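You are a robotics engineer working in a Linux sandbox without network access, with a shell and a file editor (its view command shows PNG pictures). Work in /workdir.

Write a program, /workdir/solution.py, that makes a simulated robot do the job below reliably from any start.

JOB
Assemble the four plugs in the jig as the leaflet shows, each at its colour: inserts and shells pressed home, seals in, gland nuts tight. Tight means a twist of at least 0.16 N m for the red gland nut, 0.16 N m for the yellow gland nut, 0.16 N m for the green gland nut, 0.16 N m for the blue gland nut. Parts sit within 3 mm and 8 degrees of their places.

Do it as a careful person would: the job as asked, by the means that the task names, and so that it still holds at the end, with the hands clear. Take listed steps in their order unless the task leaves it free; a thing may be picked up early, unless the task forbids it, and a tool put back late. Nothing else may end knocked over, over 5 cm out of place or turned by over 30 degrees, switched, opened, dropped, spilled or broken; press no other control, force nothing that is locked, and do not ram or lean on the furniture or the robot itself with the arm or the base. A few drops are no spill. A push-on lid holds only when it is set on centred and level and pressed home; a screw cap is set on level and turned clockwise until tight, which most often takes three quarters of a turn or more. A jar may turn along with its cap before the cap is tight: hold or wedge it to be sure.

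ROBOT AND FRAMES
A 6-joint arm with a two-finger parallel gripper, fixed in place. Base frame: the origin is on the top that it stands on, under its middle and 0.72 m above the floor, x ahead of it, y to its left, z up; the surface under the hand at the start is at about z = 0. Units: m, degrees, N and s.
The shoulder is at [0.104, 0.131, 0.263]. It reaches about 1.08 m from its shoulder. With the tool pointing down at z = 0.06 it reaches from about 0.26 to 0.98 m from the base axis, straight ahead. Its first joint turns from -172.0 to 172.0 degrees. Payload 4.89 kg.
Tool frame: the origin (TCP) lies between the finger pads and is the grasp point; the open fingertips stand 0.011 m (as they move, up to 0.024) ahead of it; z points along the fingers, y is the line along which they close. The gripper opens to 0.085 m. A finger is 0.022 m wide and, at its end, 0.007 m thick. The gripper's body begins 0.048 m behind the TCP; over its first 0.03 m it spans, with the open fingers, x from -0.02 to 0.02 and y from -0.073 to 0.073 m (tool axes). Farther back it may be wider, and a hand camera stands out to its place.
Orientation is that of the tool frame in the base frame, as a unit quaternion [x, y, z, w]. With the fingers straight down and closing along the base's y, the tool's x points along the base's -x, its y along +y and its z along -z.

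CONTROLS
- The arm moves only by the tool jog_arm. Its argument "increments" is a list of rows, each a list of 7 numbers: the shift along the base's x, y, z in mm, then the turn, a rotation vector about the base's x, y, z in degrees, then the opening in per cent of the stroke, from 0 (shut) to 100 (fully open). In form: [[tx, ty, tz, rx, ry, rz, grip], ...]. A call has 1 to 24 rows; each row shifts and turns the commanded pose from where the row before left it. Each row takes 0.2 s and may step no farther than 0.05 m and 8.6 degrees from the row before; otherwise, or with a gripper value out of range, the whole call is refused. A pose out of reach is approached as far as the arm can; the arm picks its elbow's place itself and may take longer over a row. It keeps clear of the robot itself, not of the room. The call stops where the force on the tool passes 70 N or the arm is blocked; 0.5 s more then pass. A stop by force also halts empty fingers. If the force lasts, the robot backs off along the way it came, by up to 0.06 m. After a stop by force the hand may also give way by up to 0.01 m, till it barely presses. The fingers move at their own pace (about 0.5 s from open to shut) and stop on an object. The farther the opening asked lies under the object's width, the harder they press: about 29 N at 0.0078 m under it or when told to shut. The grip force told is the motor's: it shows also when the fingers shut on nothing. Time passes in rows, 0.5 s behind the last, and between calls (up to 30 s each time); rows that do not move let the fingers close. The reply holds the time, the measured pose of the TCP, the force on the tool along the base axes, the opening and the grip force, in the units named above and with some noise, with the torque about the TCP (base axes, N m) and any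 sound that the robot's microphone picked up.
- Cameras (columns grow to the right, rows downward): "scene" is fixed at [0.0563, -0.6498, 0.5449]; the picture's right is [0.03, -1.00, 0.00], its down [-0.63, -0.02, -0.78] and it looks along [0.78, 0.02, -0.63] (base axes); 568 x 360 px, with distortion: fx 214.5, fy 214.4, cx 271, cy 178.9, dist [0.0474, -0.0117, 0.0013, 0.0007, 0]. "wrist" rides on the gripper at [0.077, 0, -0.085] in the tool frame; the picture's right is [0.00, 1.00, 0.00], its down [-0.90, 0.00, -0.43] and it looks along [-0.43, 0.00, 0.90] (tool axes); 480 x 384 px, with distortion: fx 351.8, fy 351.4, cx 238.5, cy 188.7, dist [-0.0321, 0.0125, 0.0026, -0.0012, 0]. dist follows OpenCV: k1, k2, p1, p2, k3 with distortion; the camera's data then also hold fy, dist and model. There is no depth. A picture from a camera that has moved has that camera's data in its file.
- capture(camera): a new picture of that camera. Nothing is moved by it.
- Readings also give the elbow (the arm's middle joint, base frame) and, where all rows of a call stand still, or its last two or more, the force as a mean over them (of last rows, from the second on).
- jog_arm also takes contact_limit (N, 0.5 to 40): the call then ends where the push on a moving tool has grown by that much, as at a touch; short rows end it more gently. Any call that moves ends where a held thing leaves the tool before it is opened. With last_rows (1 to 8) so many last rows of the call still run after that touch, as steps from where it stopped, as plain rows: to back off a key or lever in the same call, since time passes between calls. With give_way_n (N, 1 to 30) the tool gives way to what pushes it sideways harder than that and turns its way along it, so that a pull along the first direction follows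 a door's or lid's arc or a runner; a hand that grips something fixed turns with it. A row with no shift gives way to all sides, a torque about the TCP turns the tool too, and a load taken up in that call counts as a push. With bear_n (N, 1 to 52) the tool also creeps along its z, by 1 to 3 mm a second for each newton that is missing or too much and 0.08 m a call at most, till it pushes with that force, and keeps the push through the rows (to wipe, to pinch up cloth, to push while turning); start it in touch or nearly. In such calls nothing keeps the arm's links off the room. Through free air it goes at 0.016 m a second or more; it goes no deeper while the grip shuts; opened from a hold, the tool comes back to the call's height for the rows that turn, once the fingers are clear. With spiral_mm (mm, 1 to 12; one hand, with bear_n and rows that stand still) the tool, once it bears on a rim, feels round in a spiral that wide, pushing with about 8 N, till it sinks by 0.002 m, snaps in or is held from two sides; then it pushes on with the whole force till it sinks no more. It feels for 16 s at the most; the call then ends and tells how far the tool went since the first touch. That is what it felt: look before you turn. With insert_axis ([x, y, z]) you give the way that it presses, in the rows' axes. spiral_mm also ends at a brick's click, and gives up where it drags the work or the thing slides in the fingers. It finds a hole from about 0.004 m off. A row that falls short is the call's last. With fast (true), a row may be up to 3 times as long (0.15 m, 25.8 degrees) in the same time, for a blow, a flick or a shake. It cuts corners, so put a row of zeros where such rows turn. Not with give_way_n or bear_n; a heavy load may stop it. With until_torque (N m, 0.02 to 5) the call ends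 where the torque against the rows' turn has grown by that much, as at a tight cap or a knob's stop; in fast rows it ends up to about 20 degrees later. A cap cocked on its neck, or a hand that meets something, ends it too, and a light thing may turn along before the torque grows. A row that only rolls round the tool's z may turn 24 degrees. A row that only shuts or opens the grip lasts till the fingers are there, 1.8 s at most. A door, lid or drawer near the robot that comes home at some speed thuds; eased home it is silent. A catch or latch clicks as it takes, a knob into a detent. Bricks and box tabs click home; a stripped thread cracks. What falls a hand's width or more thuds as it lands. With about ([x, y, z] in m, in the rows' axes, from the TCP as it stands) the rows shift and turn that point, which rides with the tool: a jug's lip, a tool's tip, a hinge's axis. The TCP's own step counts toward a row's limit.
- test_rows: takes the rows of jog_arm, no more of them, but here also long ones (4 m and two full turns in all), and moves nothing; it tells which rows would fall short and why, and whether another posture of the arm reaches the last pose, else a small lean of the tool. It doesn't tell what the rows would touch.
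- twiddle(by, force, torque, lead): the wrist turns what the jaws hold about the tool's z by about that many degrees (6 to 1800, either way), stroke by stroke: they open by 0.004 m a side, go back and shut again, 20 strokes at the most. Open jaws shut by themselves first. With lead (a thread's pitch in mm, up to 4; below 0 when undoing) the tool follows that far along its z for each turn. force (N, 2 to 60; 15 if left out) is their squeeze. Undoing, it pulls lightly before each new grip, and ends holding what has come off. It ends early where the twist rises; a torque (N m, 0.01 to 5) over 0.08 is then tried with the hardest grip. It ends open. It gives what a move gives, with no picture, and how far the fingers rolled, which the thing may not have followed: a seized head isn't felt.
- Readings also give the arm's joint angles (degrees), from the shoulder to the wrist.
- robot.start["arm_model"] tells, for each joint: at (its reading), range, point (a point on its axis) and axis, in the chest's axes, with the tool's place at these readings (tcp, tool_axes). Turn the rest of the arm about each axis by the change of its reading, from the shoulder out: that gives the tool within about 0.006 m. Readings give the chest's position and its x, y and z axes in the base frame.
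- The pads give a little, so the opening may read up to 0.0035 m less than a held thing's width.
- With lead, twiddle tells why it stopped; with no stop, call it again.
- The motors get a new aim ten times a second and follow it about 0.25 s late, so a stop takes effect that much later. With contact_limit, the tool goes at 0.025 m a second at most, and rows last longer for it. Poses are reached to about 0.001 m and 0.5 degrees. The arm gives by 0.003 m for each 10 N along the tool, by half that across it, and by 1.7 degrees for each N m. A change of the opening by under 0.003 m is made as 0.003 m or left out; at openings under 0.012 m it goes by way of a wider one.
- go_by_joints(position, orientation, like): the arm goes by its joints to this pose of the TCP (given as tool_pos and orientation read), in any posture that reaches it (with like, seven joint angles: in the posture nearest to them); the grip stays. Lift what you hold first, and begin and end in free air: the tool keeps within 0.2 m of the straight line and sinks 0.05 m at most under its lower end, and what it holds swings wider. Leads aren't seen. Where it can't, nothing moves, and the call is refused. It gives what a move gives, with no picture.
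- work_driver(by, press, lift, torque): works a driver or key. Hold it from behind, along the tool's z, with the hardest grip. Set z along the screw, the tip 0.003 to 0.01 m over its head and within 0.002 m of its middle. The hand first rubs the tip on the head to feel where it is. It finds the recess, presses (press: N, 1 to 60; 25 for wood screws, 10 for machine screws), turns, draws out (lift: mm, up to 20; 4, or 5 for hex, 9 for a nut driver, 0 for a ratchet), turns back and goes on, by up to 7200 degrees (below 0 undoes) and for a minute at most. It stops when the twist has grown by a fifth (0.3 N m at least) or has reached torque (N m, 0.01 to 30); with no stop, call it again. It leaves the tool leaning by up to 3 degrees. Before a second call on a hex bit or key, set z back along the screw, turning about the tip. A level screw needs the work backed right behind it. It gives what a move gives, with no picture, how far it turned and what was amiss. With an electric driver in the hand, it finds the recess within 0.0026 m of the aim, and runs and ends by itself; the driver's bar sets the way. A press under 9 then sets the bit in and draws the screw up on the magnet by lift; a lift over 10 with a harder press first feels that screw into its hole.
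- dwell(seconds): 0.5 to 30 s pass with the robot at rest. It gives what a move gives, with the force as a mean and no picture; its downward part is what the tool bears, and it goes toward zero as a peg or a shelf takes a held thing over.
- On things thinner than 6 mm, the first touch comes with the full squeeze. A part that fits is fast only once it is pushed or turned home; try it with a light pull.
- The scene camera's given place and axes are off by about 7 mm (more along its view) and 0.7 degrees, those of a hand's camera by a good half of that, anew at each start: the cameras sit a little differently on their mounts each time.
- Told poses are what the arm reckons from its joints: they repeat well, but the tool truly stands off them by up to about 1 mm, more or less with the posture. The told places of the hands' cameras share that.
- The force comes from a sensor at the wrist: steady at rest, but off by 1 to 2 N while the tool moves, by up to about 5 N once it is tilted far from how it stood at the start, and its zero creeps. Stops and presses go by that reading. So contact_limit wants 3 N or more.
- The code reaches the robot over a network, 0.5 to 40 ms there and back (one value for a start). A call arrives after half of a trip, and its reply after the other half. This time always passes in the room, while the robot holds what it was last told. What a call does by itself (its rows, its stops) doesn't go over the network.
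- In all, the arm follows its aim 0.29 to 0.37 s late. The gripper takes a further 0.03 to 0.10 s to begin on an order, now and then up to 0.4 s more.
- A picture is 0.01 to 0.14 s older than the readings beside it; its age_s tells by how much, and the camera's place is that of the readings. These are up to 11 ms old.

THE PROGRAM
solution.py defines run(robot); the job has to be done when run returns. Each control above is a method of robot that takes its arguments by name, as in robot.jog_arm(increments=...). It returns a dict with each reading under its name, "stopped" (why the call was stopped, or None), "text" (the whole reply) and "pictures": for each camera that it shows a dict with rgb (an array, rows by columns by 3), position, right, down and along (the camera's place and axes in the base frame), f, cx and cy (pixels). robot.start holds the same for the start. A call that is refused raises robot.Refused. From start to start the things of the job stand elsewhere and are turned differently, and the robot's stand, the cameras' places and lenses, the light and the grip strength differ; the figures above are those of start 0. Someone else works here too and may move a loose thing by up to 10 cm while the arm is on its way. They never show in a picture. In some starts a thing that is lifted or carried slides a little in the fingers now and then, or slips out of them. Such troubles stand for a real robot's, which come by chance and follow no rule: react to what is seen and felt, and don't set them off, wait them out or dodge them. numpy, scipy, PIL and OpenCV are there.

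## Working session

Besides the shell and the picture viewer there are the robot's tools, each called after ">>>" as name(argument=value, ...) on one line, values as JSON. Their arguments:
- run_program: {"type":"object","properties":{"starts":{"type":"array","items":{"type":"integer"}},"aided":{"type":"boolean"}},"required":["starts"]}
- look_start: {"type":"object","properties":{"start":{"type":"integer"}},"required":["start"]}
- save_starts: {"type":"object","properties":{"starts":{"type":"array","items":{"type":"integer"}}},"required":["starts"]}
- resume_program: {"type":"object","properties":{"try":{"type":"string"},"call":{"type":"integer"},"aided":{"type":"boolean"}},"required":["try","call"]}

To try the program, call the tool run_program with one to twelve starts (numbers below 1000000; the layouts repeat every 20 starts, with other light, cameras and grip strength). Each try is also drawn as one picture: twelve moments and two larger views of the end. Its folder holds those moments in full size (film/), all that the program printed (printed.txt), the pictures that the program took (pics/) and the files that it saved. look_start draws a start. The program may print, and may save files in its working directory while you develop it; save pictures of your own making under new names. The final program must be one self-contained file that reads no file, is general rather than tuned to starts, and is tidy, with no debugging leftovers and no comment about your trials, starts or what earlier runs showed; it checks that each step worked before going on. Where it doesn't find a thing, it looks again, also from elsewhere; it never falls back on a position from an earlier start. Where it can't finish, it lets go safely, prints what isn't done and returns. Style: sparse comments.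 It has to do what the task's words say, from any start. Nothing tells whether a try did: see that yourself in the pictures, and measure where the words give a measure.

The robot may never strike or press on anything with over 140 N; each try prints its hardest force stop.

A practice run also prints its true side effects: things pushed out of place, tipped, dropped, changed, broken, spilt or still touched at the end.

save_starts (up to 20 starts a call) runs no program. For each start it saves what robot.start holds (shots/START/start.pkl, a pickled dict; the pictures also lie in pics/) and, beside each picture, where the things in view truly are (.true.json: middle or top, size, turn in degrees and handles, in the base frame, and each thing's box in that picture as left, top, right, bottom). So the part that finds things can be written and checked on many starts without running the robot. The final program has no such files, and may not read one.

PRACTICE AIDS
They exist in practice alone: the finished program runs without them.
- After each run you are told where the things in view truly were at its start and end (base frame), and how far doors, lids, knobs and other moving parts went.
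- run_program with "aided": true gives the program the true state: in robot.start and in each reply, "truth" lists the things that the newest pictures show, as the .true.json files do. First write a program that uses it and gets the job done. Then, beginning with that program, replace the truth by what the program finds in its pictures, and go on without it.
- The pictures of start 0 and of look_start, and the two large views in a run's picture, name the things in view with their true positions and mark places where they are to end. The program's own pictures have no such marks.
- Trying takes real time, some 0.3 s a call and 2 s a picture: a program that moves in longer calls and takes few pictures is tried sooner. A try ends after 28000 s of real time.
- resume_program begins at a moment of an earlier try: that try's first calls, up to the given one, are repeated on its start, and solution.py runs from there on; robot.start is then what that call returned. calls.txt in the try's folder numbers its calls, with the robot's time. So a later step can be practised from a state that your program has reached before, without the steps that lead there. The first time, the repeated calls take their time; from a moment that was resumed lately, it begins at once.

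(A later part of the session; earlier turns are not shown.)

View /workdir/tmp/sc0.png

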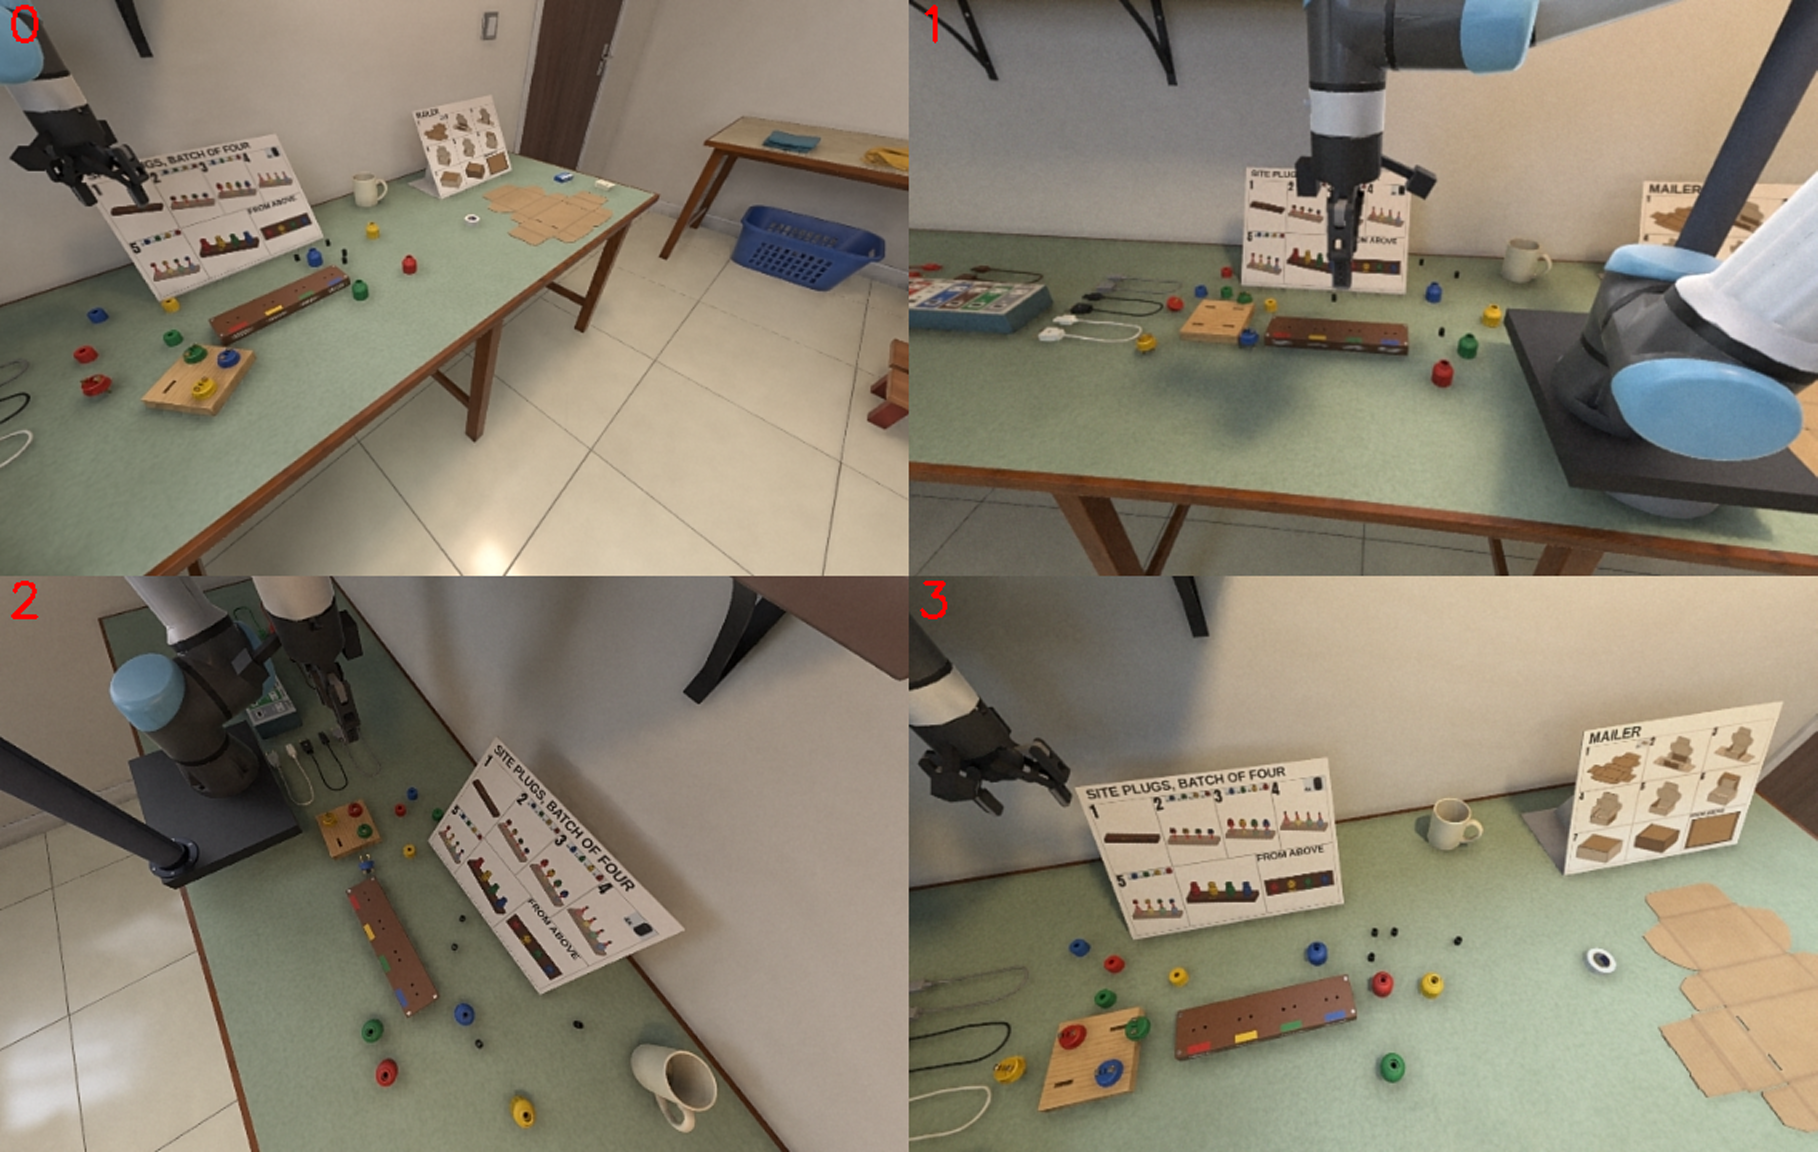

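View /workdir/tmp/wr0.png

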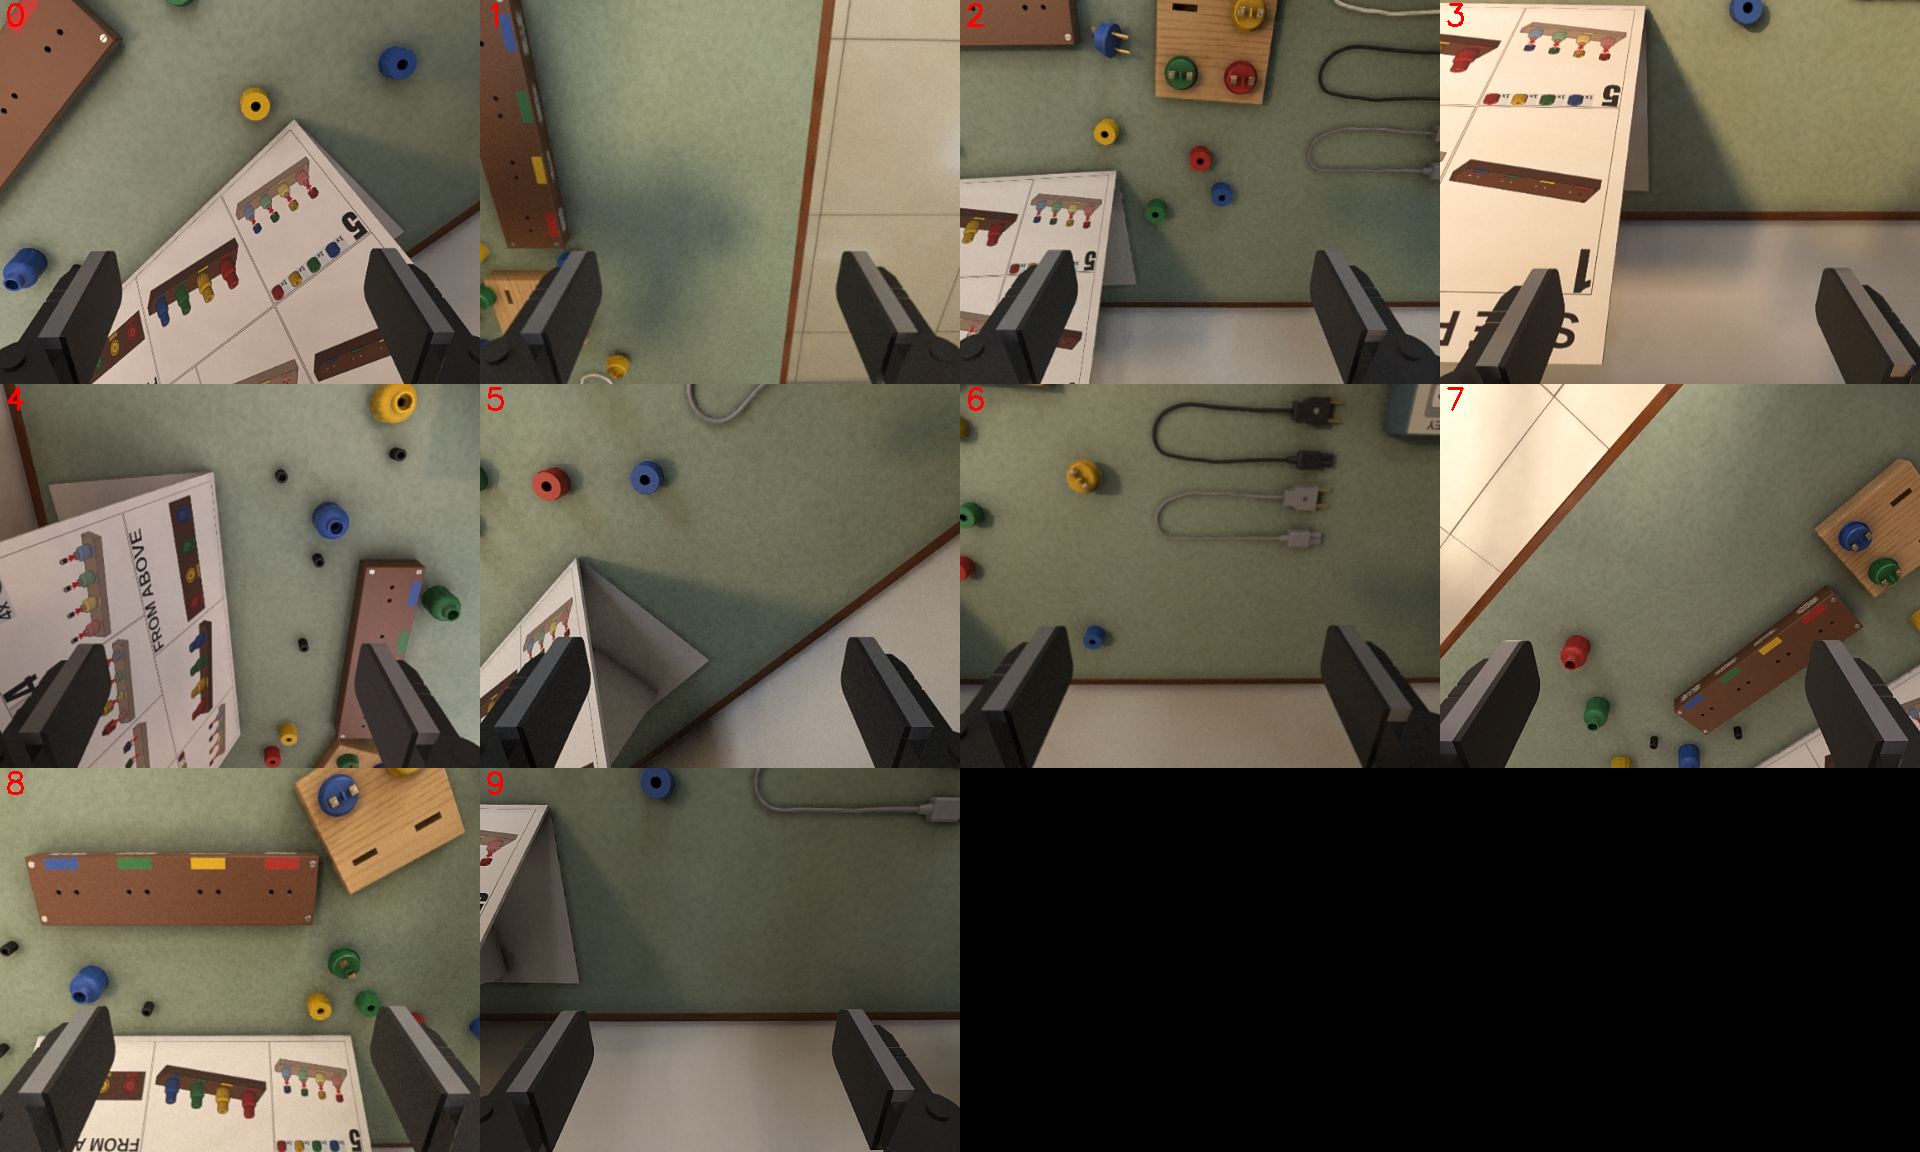

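View /workdir/tmp/wr10.png

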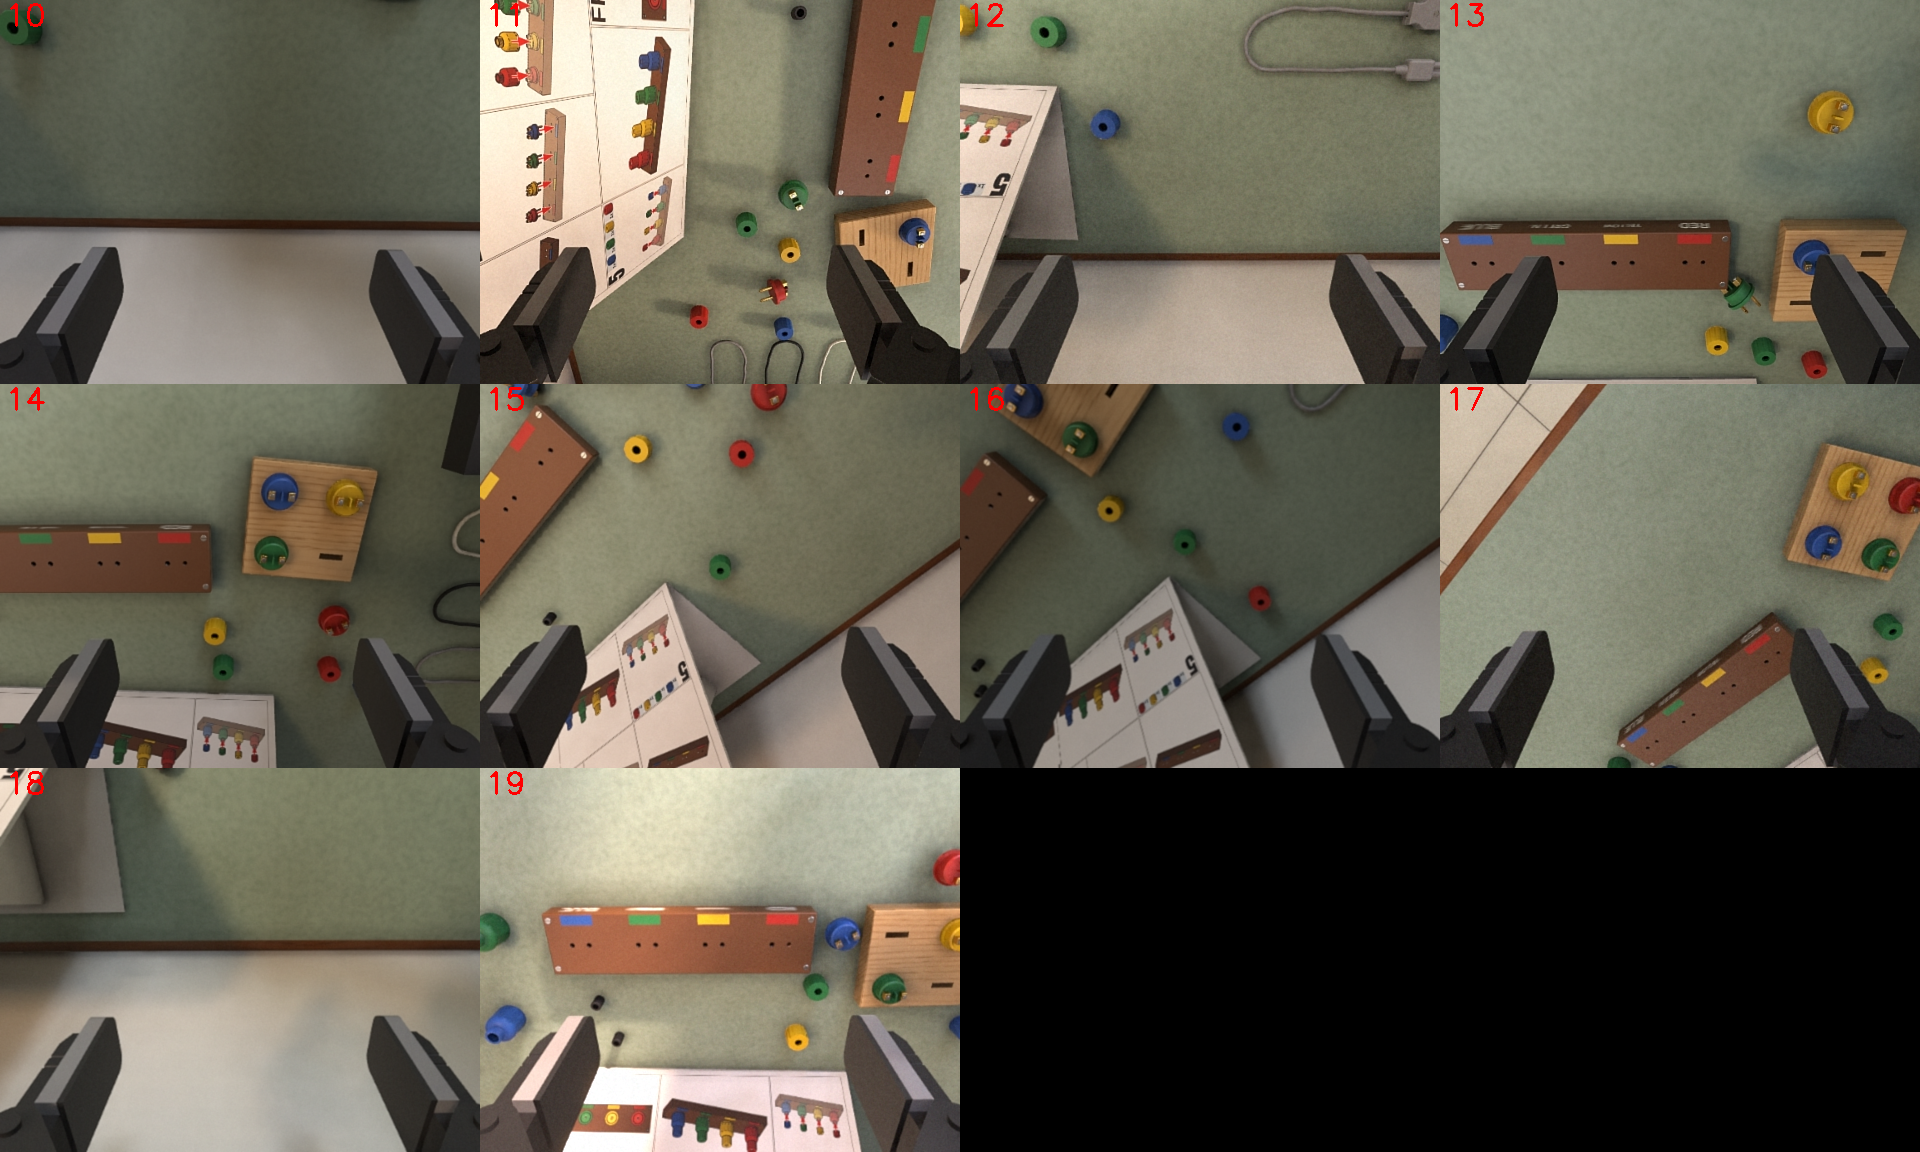

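```bash
cd /workdir; python3 -c "
import json
for s in (2,):
  for t in json.load(open(f'shots/{s}/pics/000_scene.true.json'))['things']: print(t['name'],t['centre'],t.get('yaw'),t.get('tilt'))
"
cat > base.py <<'E'
import numpy as np, cv2, os, sys, pickle
from scipy.spatial.transform import Rotation as Rot
def Rdown(yaw, pitch=0):
    return Rot.from_euler('z',yaw,degrees=True)*Rot.from_euler('y',-pitch,degrees=True)*Rot.from_quat([0,1,0,0])
class Arm:
    def __init__(s,robot):
        s.r=robot; s.last=robot.start; s.grip=100; s.n=0
        s.p=np.array(s.last['tool_pos']); s.R=Rot.from_quat(s.last['orientation'])
    def jog(s,rows,**k):
        s.last=s.r.jog_arm(increments=[[float(v) for v in r] for r in rows],**k)
        s.p=np.array(s.last['tool_pos']); s.R=Rot.from_quat(s.last['orientation'])
        return s.last
    def move(s,p,R=None,grip=None,step=0.04,**k):
        if grip is not None: s.grip=grip
        R=s.R if R is None else R
        d=np.array(p)-s.p; w=(R*s.R.inv()).as_rotvec(degrees=True)
        n=int(max(1,np.ceil(np.linalg.norm(d)/step),np.ceil(np.linalg.norm(w)/8)))
        rows=[list(d*1000/n)+list(w/n)+[s.grip]]*n
        for i in range(0,n,24):
            r=s.jog(rows[i:i+24],**k)
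            if r['stopped']: print('stopped',r['stopped']); break
        return r
    def shot(s,name=None,cam='wrist'):
        r=s.r.capture(camera=cam); return r['pictures'][cam]
E
cat base.py > solution.py; cat >> solution.py <<'E'
def run(robot):
    import time
    print(os.getcwd(), os.listdir('.'), os.path.exists('/workdir/base.py'), sys.version)
    print([x for x in dir(robot) if not x.startswith('__')])
    a=Arm(robot)
    print([ (t['name'],t['centre'],t.get('yaw')) for t in robot.start['truth']] if isinstance(robot.start['truth'],list) else robot.start['truth'])
    r=a.move([0.33,-0.5,0.3],Rdown(0))
    print(r.keys(), r['pictures'].keys()); print(r['text'])
    for y in (-0.42,-0.53,-0.64):
      for z in (0.2,0.12):
        r=a.move([0.43,y,z],Rdown(0,35)); print(r['text'])
        p=a.shot()
    r=a.move([0.33,-0.5,0.25],Rdown(0))
    r=a.move([0.27,-0.33,0.12],Rdown(0)); a.shot()
    r=a.move([0.27,-0.33,0.08],Rdown(0)); a.shot()
    r=a.move([0.29,-0.26,0.08],Rdown(0)); a.shot()
    r=a.move([0.29,-0.26,0.12],Rdown(0)); 
    r=a.move([0.3,-0.5,0.12],Rdown(0)); a.shot()
    r=a.move([0.3,-0.6,0.08],Rdown(0)); a.shot()
    r=a.move([0.3,-0.67,0.08],Rdown(0)); a.shot()
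    print(robot.capture(camera='wrist'))
E
```

```text
cord seal [0.372, -0.556, 0.009] 122.0 0
cord seal [0.457, -0.844, 0.009] -110.0 0
red pin insert [0.281, -0.192, 0.027] -94.0 0
red plug shell [0.1, -0.726, 0.022] 53.0 0
red gland nut [0.383, -0.236, 0.011] -99.0 0
yellow pin insert [0.215, -0.187, 0.027] -94.0 0
yellow plug shell [0.281, -0.895, 0.022] -96.0 0
yellow gland nut [0.348, -0.352, 0.011] 37.0 0
green pin insert [0.276, -0.258, 0.027] -94.0 0
green plug shell [0.106, -0.653, 0.022] 88.0 0
green gland nut [0.46, -0.296, 0.011] -179.0 0
blue pin insert [0.243, -0.334, 0.018] 175.0 106
blue plug shell [0.273, -0.718, 0.022] -50.0 0
blue gland nut [0.435, -0.208, 0.011] -174.0 0
slotted block [0.246, -0.222, 0.012] -94.0 0
black lead [0.279, -0.024, 0.003] None None
```

>>> run_program(starts=[2], aided=true)

```text
start 2: the program ran to its end; ended at 22 s after 28 calls; force stops 0; side effects: none; picture: runs/003_start2/film.png
truly, at the start (base frame, m): cord seal middle [0.372, -0.556, 0.009], turned 122.0 degrees; cord seal middle [0.457, -0.844, 0.009], turned -110.0 degrees; red pin insert middle [0.281, -0.192, 0.027], turned -94.0 degrees; red plug shell middle [0.1, -0.726, 0.022], turned 53.0 degrees; red gland nut middle [0.383, -0.236, 0.011], turned -99.0 degrees; yellow pin insert middle [0.215, -0.187, 0.027], turned -94.0 degrees; yellow plug shell middle [0.281, -0.895, 0.022], turned -96.0 degrees; yellow gland nut middle [0.348, -0.352, 0.011], turned 37.0 degrees; green pin insert middle [0.276, -0.258, 0.027], turned -94.0 degrees; green plug shell middle [0.106, -0.653, 0.022], turned 88.0 degrees; green gland nut middle [0.46, -0.296, 0.011], turned -179.0 degrees; blue pin insert middle [0.243, -0.334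, 0.018], turned 175.0 degrees; blue plug shell middle [0.273, -0.718, 0.022], turned -50.0 degrees; blue gland nut middle [0.435, -0.208, 0.011], turned -174.0 degrees; slotted block middle [0.246, -0.222, 0.012], turned -94.0 degrees; black lead middle [0.279, -0.024, 0.003]
truly, at the end (base frame, m): cord seal middle [0.372, -0.556, 0.009], turned 122.0 degrees; cord seal middle [0.324, -0.6, 0.009], turned 11.0 degrees; cord seal middle [0.271, -0.775, 0.009], turned 21.0 degrees; cord seal middle [0.457, -0.844, 0.009], turned -110.0 degrees; red pin insert middle [0.281, -0.192, 0.027], turned -94.0 degrees; red plug shell middle [0.1, -0.726, 0.022], turned 53.0 degrees; red gland nut middle [0.383, -0.236, 0.011], turned -99.0 degrees; yellow pin insert middle [0.215, -0.187, 0.027], turned -94.0 degrees; yellow plug shell middle [0.281, -0.895, 0.022], turned -96.0 degrees; yellow gland nut middle [0.348, -0.352, 0.011], turned 37.0 degrees; green pin insert middle [0.276, -0.258, 0.027], turned -94.0 degrees; green plug shell middle [0.106, -0.653, 0.022], turned 88.0 degrees; green gland nut middle [0.46, -0.296, 0.011], turned -179.0 degrees; blue pin insert middle [0.243, -0.334, 0.018], turned 175.0 degrees; blue plug shell middle [0.273, -0.718, 0.022], turned -50.0 degrees; blue gland nut middle [0.435, -0.208, 0.011], turned -174.0 degrees
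': -96.0, 'tilt': 0, 'foot_top_z': [0.0, 0.044]}, {'name': 'yellow gland nut', 'centre': [0.348, -0.352, 0.011], 'size': [0.028, 0.028, 0.022], 'yaw': 37.0, 'tilt': 0, 'foot_top_z': [0.0, 0.022]}, {'name': 'green pin insert', 'centre': [0.276, -0.258, 0.027], 'size': [0.037, 0.037, 0.044], 'yaw': -94.0, 'tilt': 0, 'foot_top_z': [0.005, 0.049]}, {'name': 'green plug shell', 'centre': [0.106, -0.653, 0.022], 'size': [0.038, 0.038, 0.044], 'yaw': 88.0, 'tilt': 0, 'foot_top_z': [0.0, 0.044]}, {'name': 'green gland nut', 'centre': [0.46, -0.296, 0.011], 'size': [0.028, 0.028, 0.022], 'yaw': -179.0, 'tilt': 0, 'foot_top_z': [0.0, 0.022]}, {'name': 'blue pin insert', 'centre': [0.243, -0.334, 0.018], 'size': [0.037, 0.037, 0.044], 'yaw': 175.0, 'tilt': 106, 'foot_top_z': [-0.012, 0.049]}, {'name': 'blue plug shell', 'centre': [0.273, -0.718, 0.022], 'size': [0.038, 0.038, 0.044], 'yaw': -50.0, 'tilt': 0, 'foot_top_z': [0.0, 0.044]}, {'name': 'blue gland nut', 'centre': [0.435, -0.208, 0.011], 'size': [0.028, 0.028, 0.022], 'yaw': -174.0, 'tilt': 0, 'foot_top_z': [0.0, 0.022]}], 'pictures': {'wrist': {'position': array([ 0.2223, -0.6689,  0.165 ]), 'right': array([-4.0e-04,  1.0e+00,  2.5e-03]), 'down': array([ 9.026e-01, -8.000e-04,  4.306e-01]), 'along': array([ 0.4306,  0.0024, -0.9026]), 'f': 351.8, 'cx': 238.5, 'cy': 188.7, 'fy': 351.4, 'dist': array([-0.0321,  0.0125,  0.0026, -0.0012,  0.    ]), 'model': 'radial', 'age_s': 0.024, 'rgb': array([[[124, 124, 102],
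        [120, 121,  98],
        [120, 122,  99],
        ...,
        [ 96,  69,  58],
        [ 94,  67,  56],
        [ 92,  65,  54]],

       [[121, 122,  98],
        [122, 122,  97],
        [121, 122,  98],
        ...,
        [ 96,  69,  57],
        [ 96,  67,  57],
        [ 97,  67,  55]],

       [[120, 121,  96],
        [122, 122,  99],
        [123, 124,  99],
        ...,
        [ 94,  66,  54],
        [ 97,  67,  56],
        [ 98,  68,  56]],

       ...,

       [[ 41,  38,  34],
        [ 39,  38,  34],
        [ 37,  36,  34],
        ...,
        [ 31,  30,  29],
        [ 28,  27,  24],
        [ 30,  29,  27]],

       [[ 39,  38,  34],
        [ 39,  39,  35],
        [ 36,  36,  33],
        ...,
        [ 29,  27,  26],
        [ 26,  25,  24],
        [ 28,  27,  26]],

       [[ 40,  39,  34],
        [ 37,  35,  32],
        [ 36,  38,  34],
        ...,
        [ 27,  26,  25],
        [ 32,  29,  30],
        [ 33,  30,  28]]], shape=(384, 480, 3), dtype=uint8)}}}
```

```bash
cd /workdir; ls runs/003_start2 runs/003_start2/pics runs/003_start2/film; cut -c1-400 runs/003_start2/printed.txt | head -40; cat runs/003_start2/calls.txt | cut -c1-200 | head -8
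cat > tmp/mont.py <<'E'
import sys,cv2,numpy as np
out=sys.argv[1]; cols=int(sys.argv[2]); sc=float(sys.argv[3]); fs=sys.argv[4:]
ims=[]
for f in fs:
    a=cv2.imread(f); a=cv2.resize(a,None,fx=sc,fy=sc,interpolation=cv2.INTER_CUBIC if sc>1 else cv2.INTER_AREA)
    cv2.putText(a,f.split('/')[-1][:-4],(3,14),0,0.45,(255,0,255),1); ims.append(a)
h=max(a.shape[0] for a in ims); w=max(a.shape[1] for a in ims)
rows=(len(ims)+cols-1)//cols
M=np.zeros((rows*h,cols*w,3),np.uint8)
for i,a in enumerate(ims): M[i//cols*h:i//cols*h+a.shape[0],i%cols*w:i%cols*w+a.shape[1]]=a
cv2.imwrite(out,M)
E
python3 tmp/mont.py tmp/a.png 3 1.3 $(ls runs/003_start2/pics/*wrist.png | sed -n 2,7p); python3 tmp/mont.py tmp/b.png 3 1.3 $(ls runs/003_start2/pics/*wrist.png | sed -n 8,13p)
```

```text
runs/003_start2:
calls.txt
film
film.png
pics
printed.txt
solution.py

runs/003_start2/film:
00_0s.png
01_0s.png
02_5s.png
03_5s.png
04_10s.png
05_10s.png
06_16s.png
07_16s.png
08_22s.png
09_22s.png
10_22s.png
11_22s.png

runs/003_start2/pics:
000_scene.json
000_scene.png
000_wrist.json
000_wrist.png
003_wrist.json
003_wrist.png
006_wrist.json
006_wrist.png
008_wrist.json
008_wrist.png
010_wrist.json
010_wrist.png
012_wrist.json
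012_wrist.png
015_wrist.json
015_wrist.png
018_wrist.json
018_wrist.png
020_wrist.json
020_wrist.png
023_wrist.json
023_wrist.png
026_wrist.json
026_wrist.png
028_wrist.json
028_wrist.png
031_wrist.json
031_wrist.png
032_wrist.json
032_wrist.png
/workdir/runs/003_start2 ['.link', 'solution.py', 'printed.txt', 'pics'] True 3.13.15 (main, Aug  5 2026, 12:25:43) [GCC 15.3.0]
['Refused', '_answer', '_n', 'start']
[('cord seal', [0.372, -0.556, 0.009], 122.0), ('cord seal', [0.457, -0.844, 0.009], -110.0), ('red pin insert', [0.281, -0.192, 0.027], -94.0), ('red plug shell', [0.1, -0.726, 0.022], 53.0), ('red gland nut', [0.383, -0.236, 0.011], -99.0), ('yellow pin insert', [0.215, -0.187, 0.027], -94.0), ('yellow plug shell', [0.281, -0.895, 0.022], -96.0), ('yellow gland nut', [0.348, -0.352, 0.011], 37.0
dict_keys(['stopped', 'text', 'time', 'tool_pos', 'orientation', 'force', 'wrist_torque', 'opening', 'grasp_force', 'joint angles', 'elbow', "joints allow a turn about the tool's z of", 'chest position', 'chest axes', 'truth', 'pictures']) dict_keys([])
time: 2.1
tool_pos: [0.3302, -0.5001, 0.2995]
orientation: [0.0, 1.0, 0.002, 0.0]
force: [0.0, 0.4, 0.0]
wrist_torque: [-0.06, 0.0, 0.01]
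opening: 0.0851
grasp_force: 0.1
joint angles: [-75.3, 11.7, 0.0, 98.9, 110.4, 90.0, -75.3]
elbow: [0.0889, -0.081, 0.679]
joints allow a turn about the tool's z of: [250.0, -100.0]
chest position: [-0.0, -0.0, 0.2626]
chest axes: [[1.0, -0.0001, 0.0], [0.0001, 1.0, 0.0], [0.0, 0.0, 1.0]]
time: 3.8
tool_pos: [0.4302, -0.4204, 0.201]
orientation: [0.0, 0.955, -0.003, 0.297]
force: [1.3, 0.5, -0.6]
wrist_torque: [-0.1, 0.09, 0.0]
opening: 0.0851
grasp_force: 0.2
joint angles: [-77.2, 13.6, 0.0, 124.5, 147.2, 56.4, -74.4]
elbow: [0.0889, -0.0959, 0.6761]
joints allow a turn about the tool's z of: [250.0, -100.0]
chest position: [-0.0, -0.0, 0.2626]
chest axes: [[1.0, 0.0, 0.0], [0.0, 1.0, 0.0], [0.0, 0.0, 1.0]]
time: 5.1
tool_pos: [0.43, -0.4198, 0.1196]
orientation: [0.001, 0.952, 0.0, 0.305]
force: [1.5, 0.8, -0.4]
wrist_torque: [-0.13, 0.13, -0.01]
opening: 0.0851
grasp_force: 0.0
joint angles: [-77.6, 24.8, 0.0, 127.5, 161.0, 55.5, -74.8]
elbow: [0.1051, -0.1731, 0.6491]
joints allow a turn about the tool's z of: [250.0, -100.0]
chest position: [-0.0, -0.0, 0.2626]
chest axes: [[1.0, 0.0, 0.0], [0.0, 1.0, 0.0], [0.0, 0.0, 1.0]]
1 2.1 s jog_arm
2 3.8 s jog_arm
3 3.8 s capture
4 5.1 s jog_arm
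5 5.1 s capture
6 6.7 s jog_arm
7 6.7 s capture
8 7.8 s jog_arm
```

View /workdir/tmp/a.png

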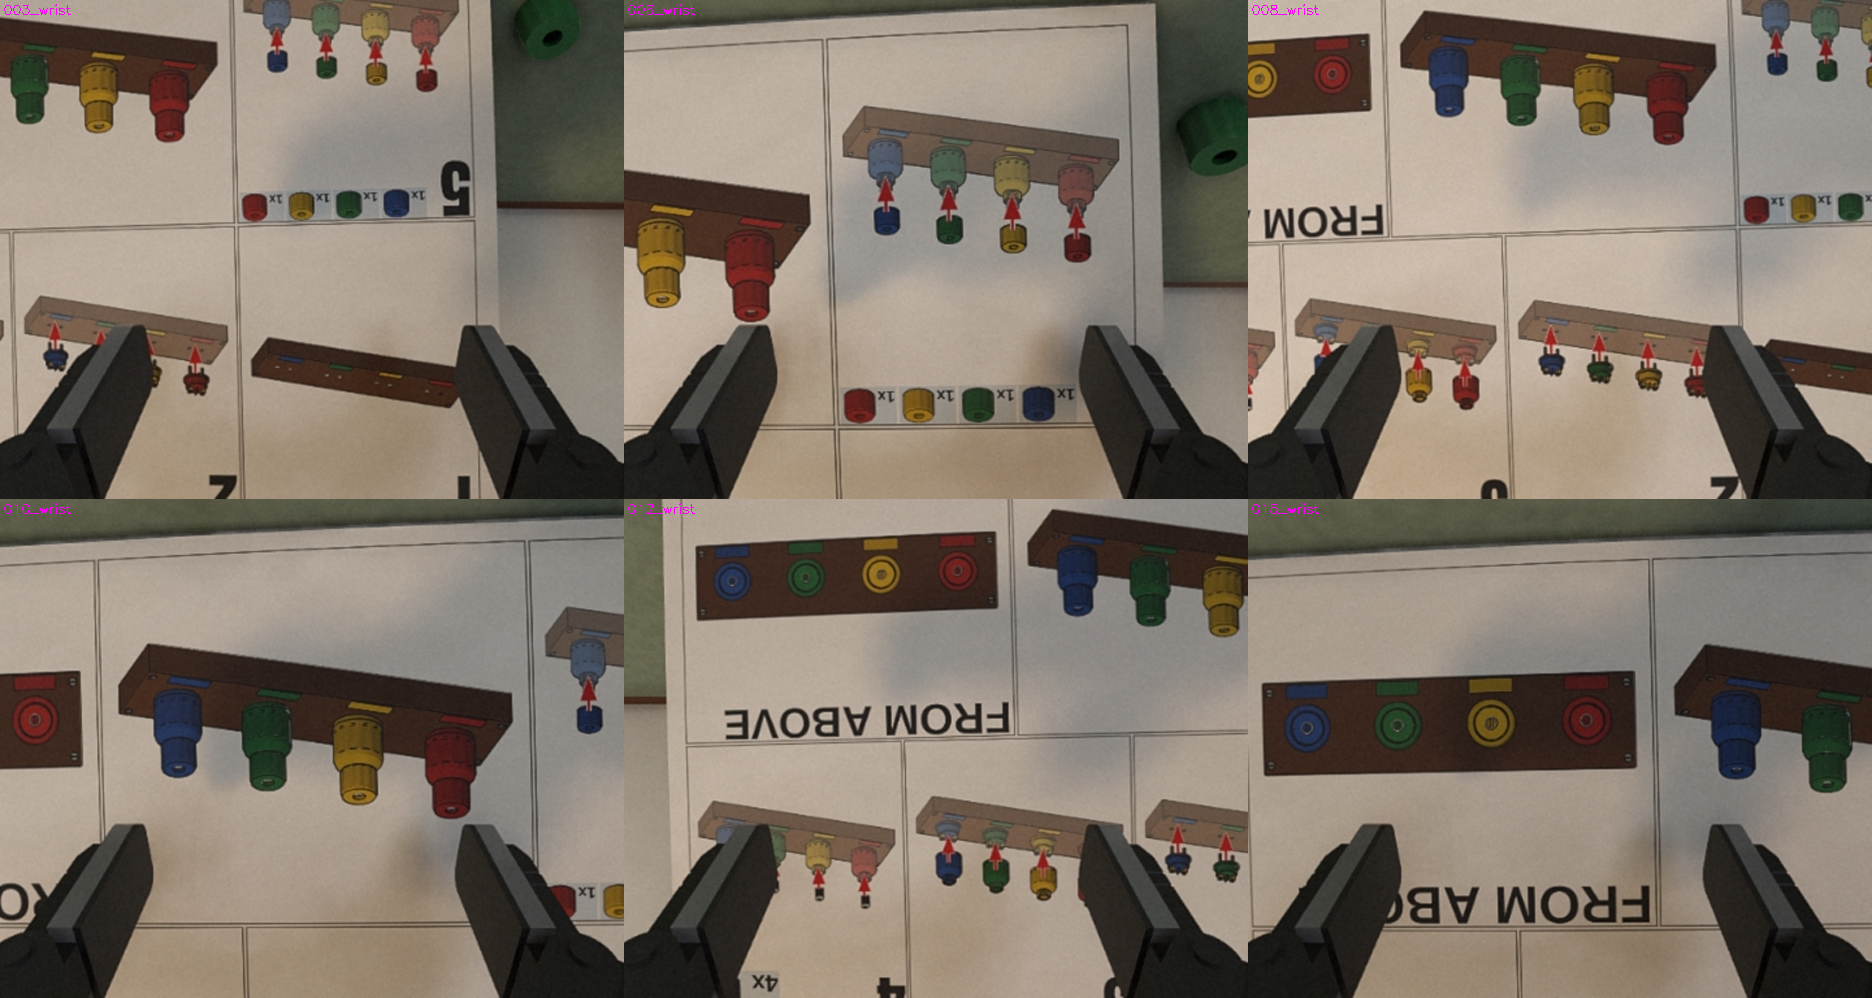

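View /workdir/tmp/b.png

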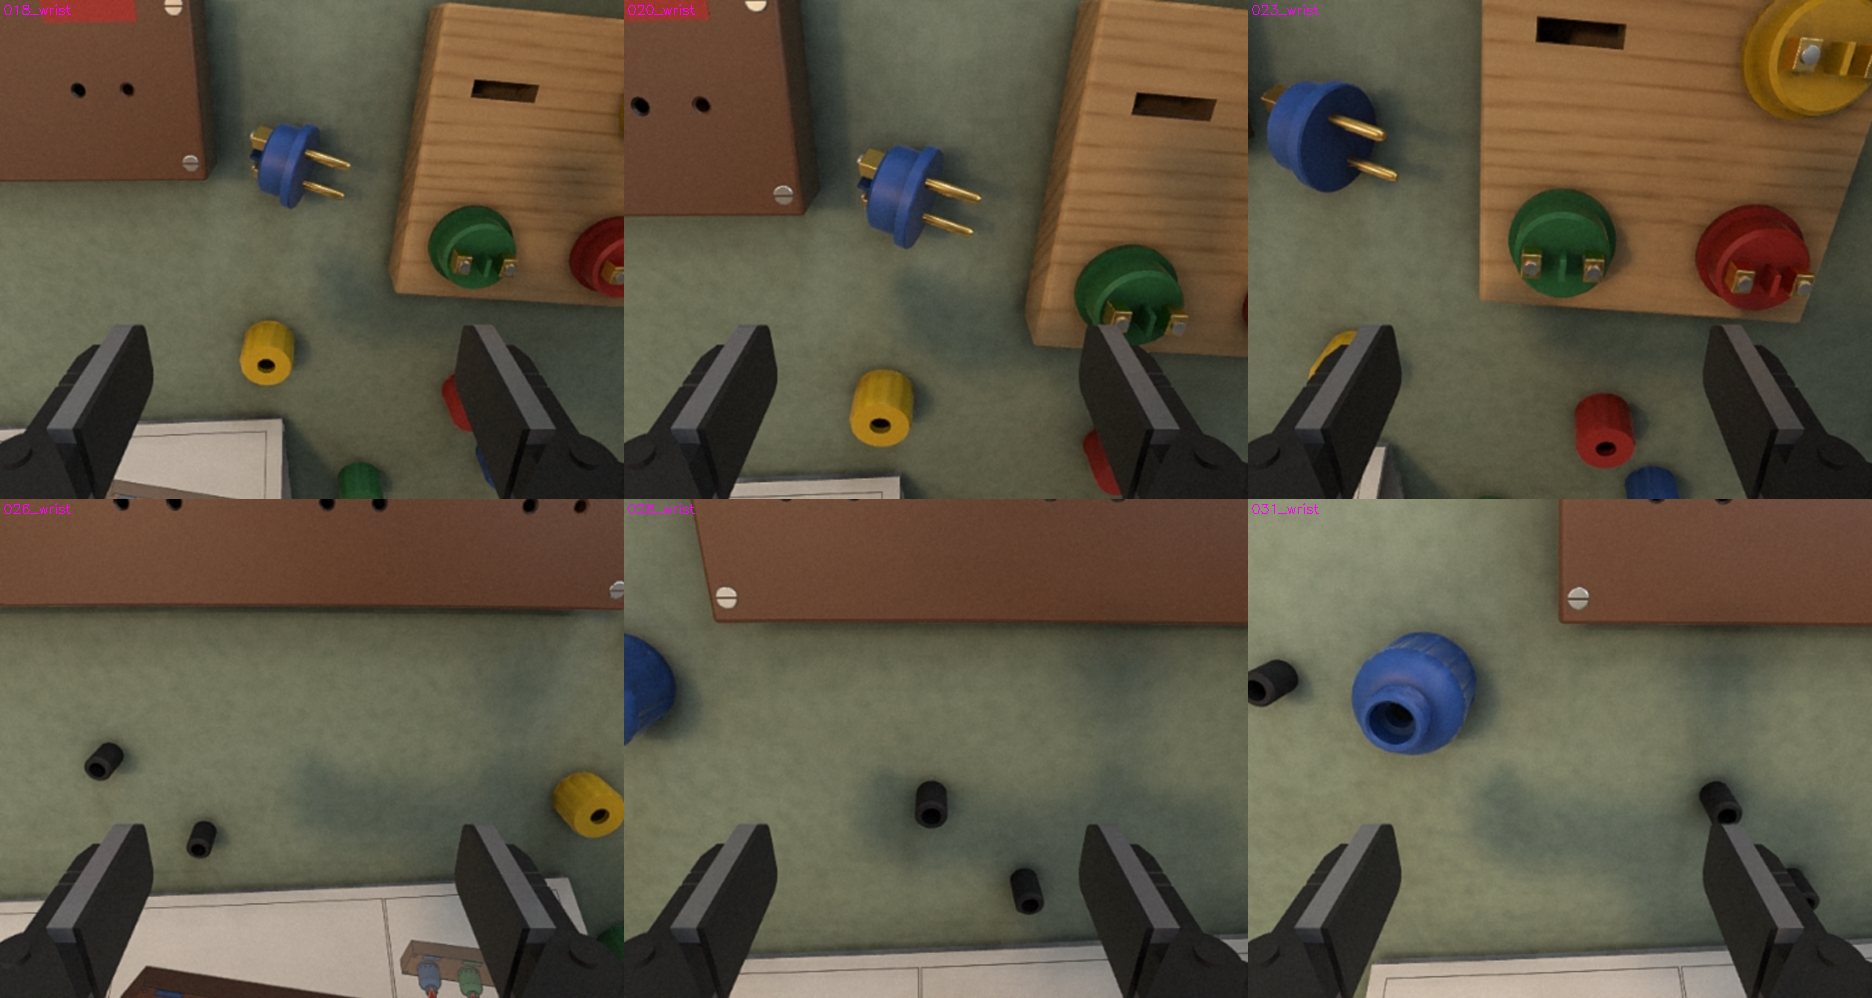

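View /workdir/runs/003_start2/film.png

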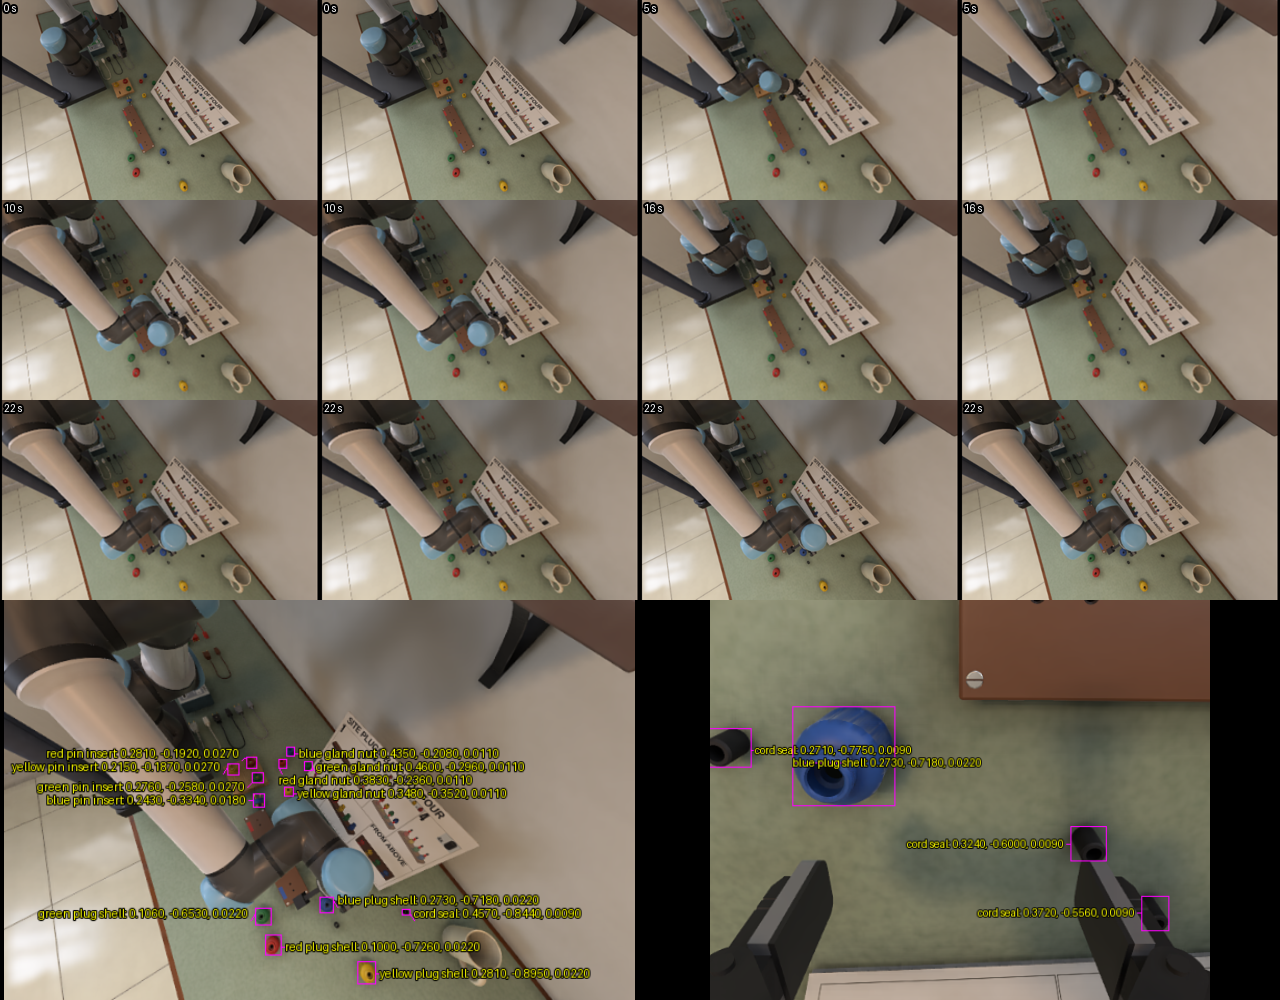

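```bash
cd /workdir; cat > tmp/ov2.py <<'E'
import json,pickle,numpy as np,cv2
ims=[]
for s in range(4,20):
  d=pickle.load(open(f'shots/{s}/start.pkl','rb'))
  a=d['pictures']['scene']['rgb'][:,:,::-1].copy(); cv2.putText(a,str(s),(5,25),0,1,(0,0,255),2)
  ims.append(cv2.resize(a,None,fx=0.87,fy=0.87,interpolation=cv2.INTER_AREA))
cv2.imwrite('tmp/a.png',np.vstack([np.hstack(ims[k:k+4]) for k in range(0,16,4)]))
E
python3 tmp/ov2.py
```

```text
(no output)
```

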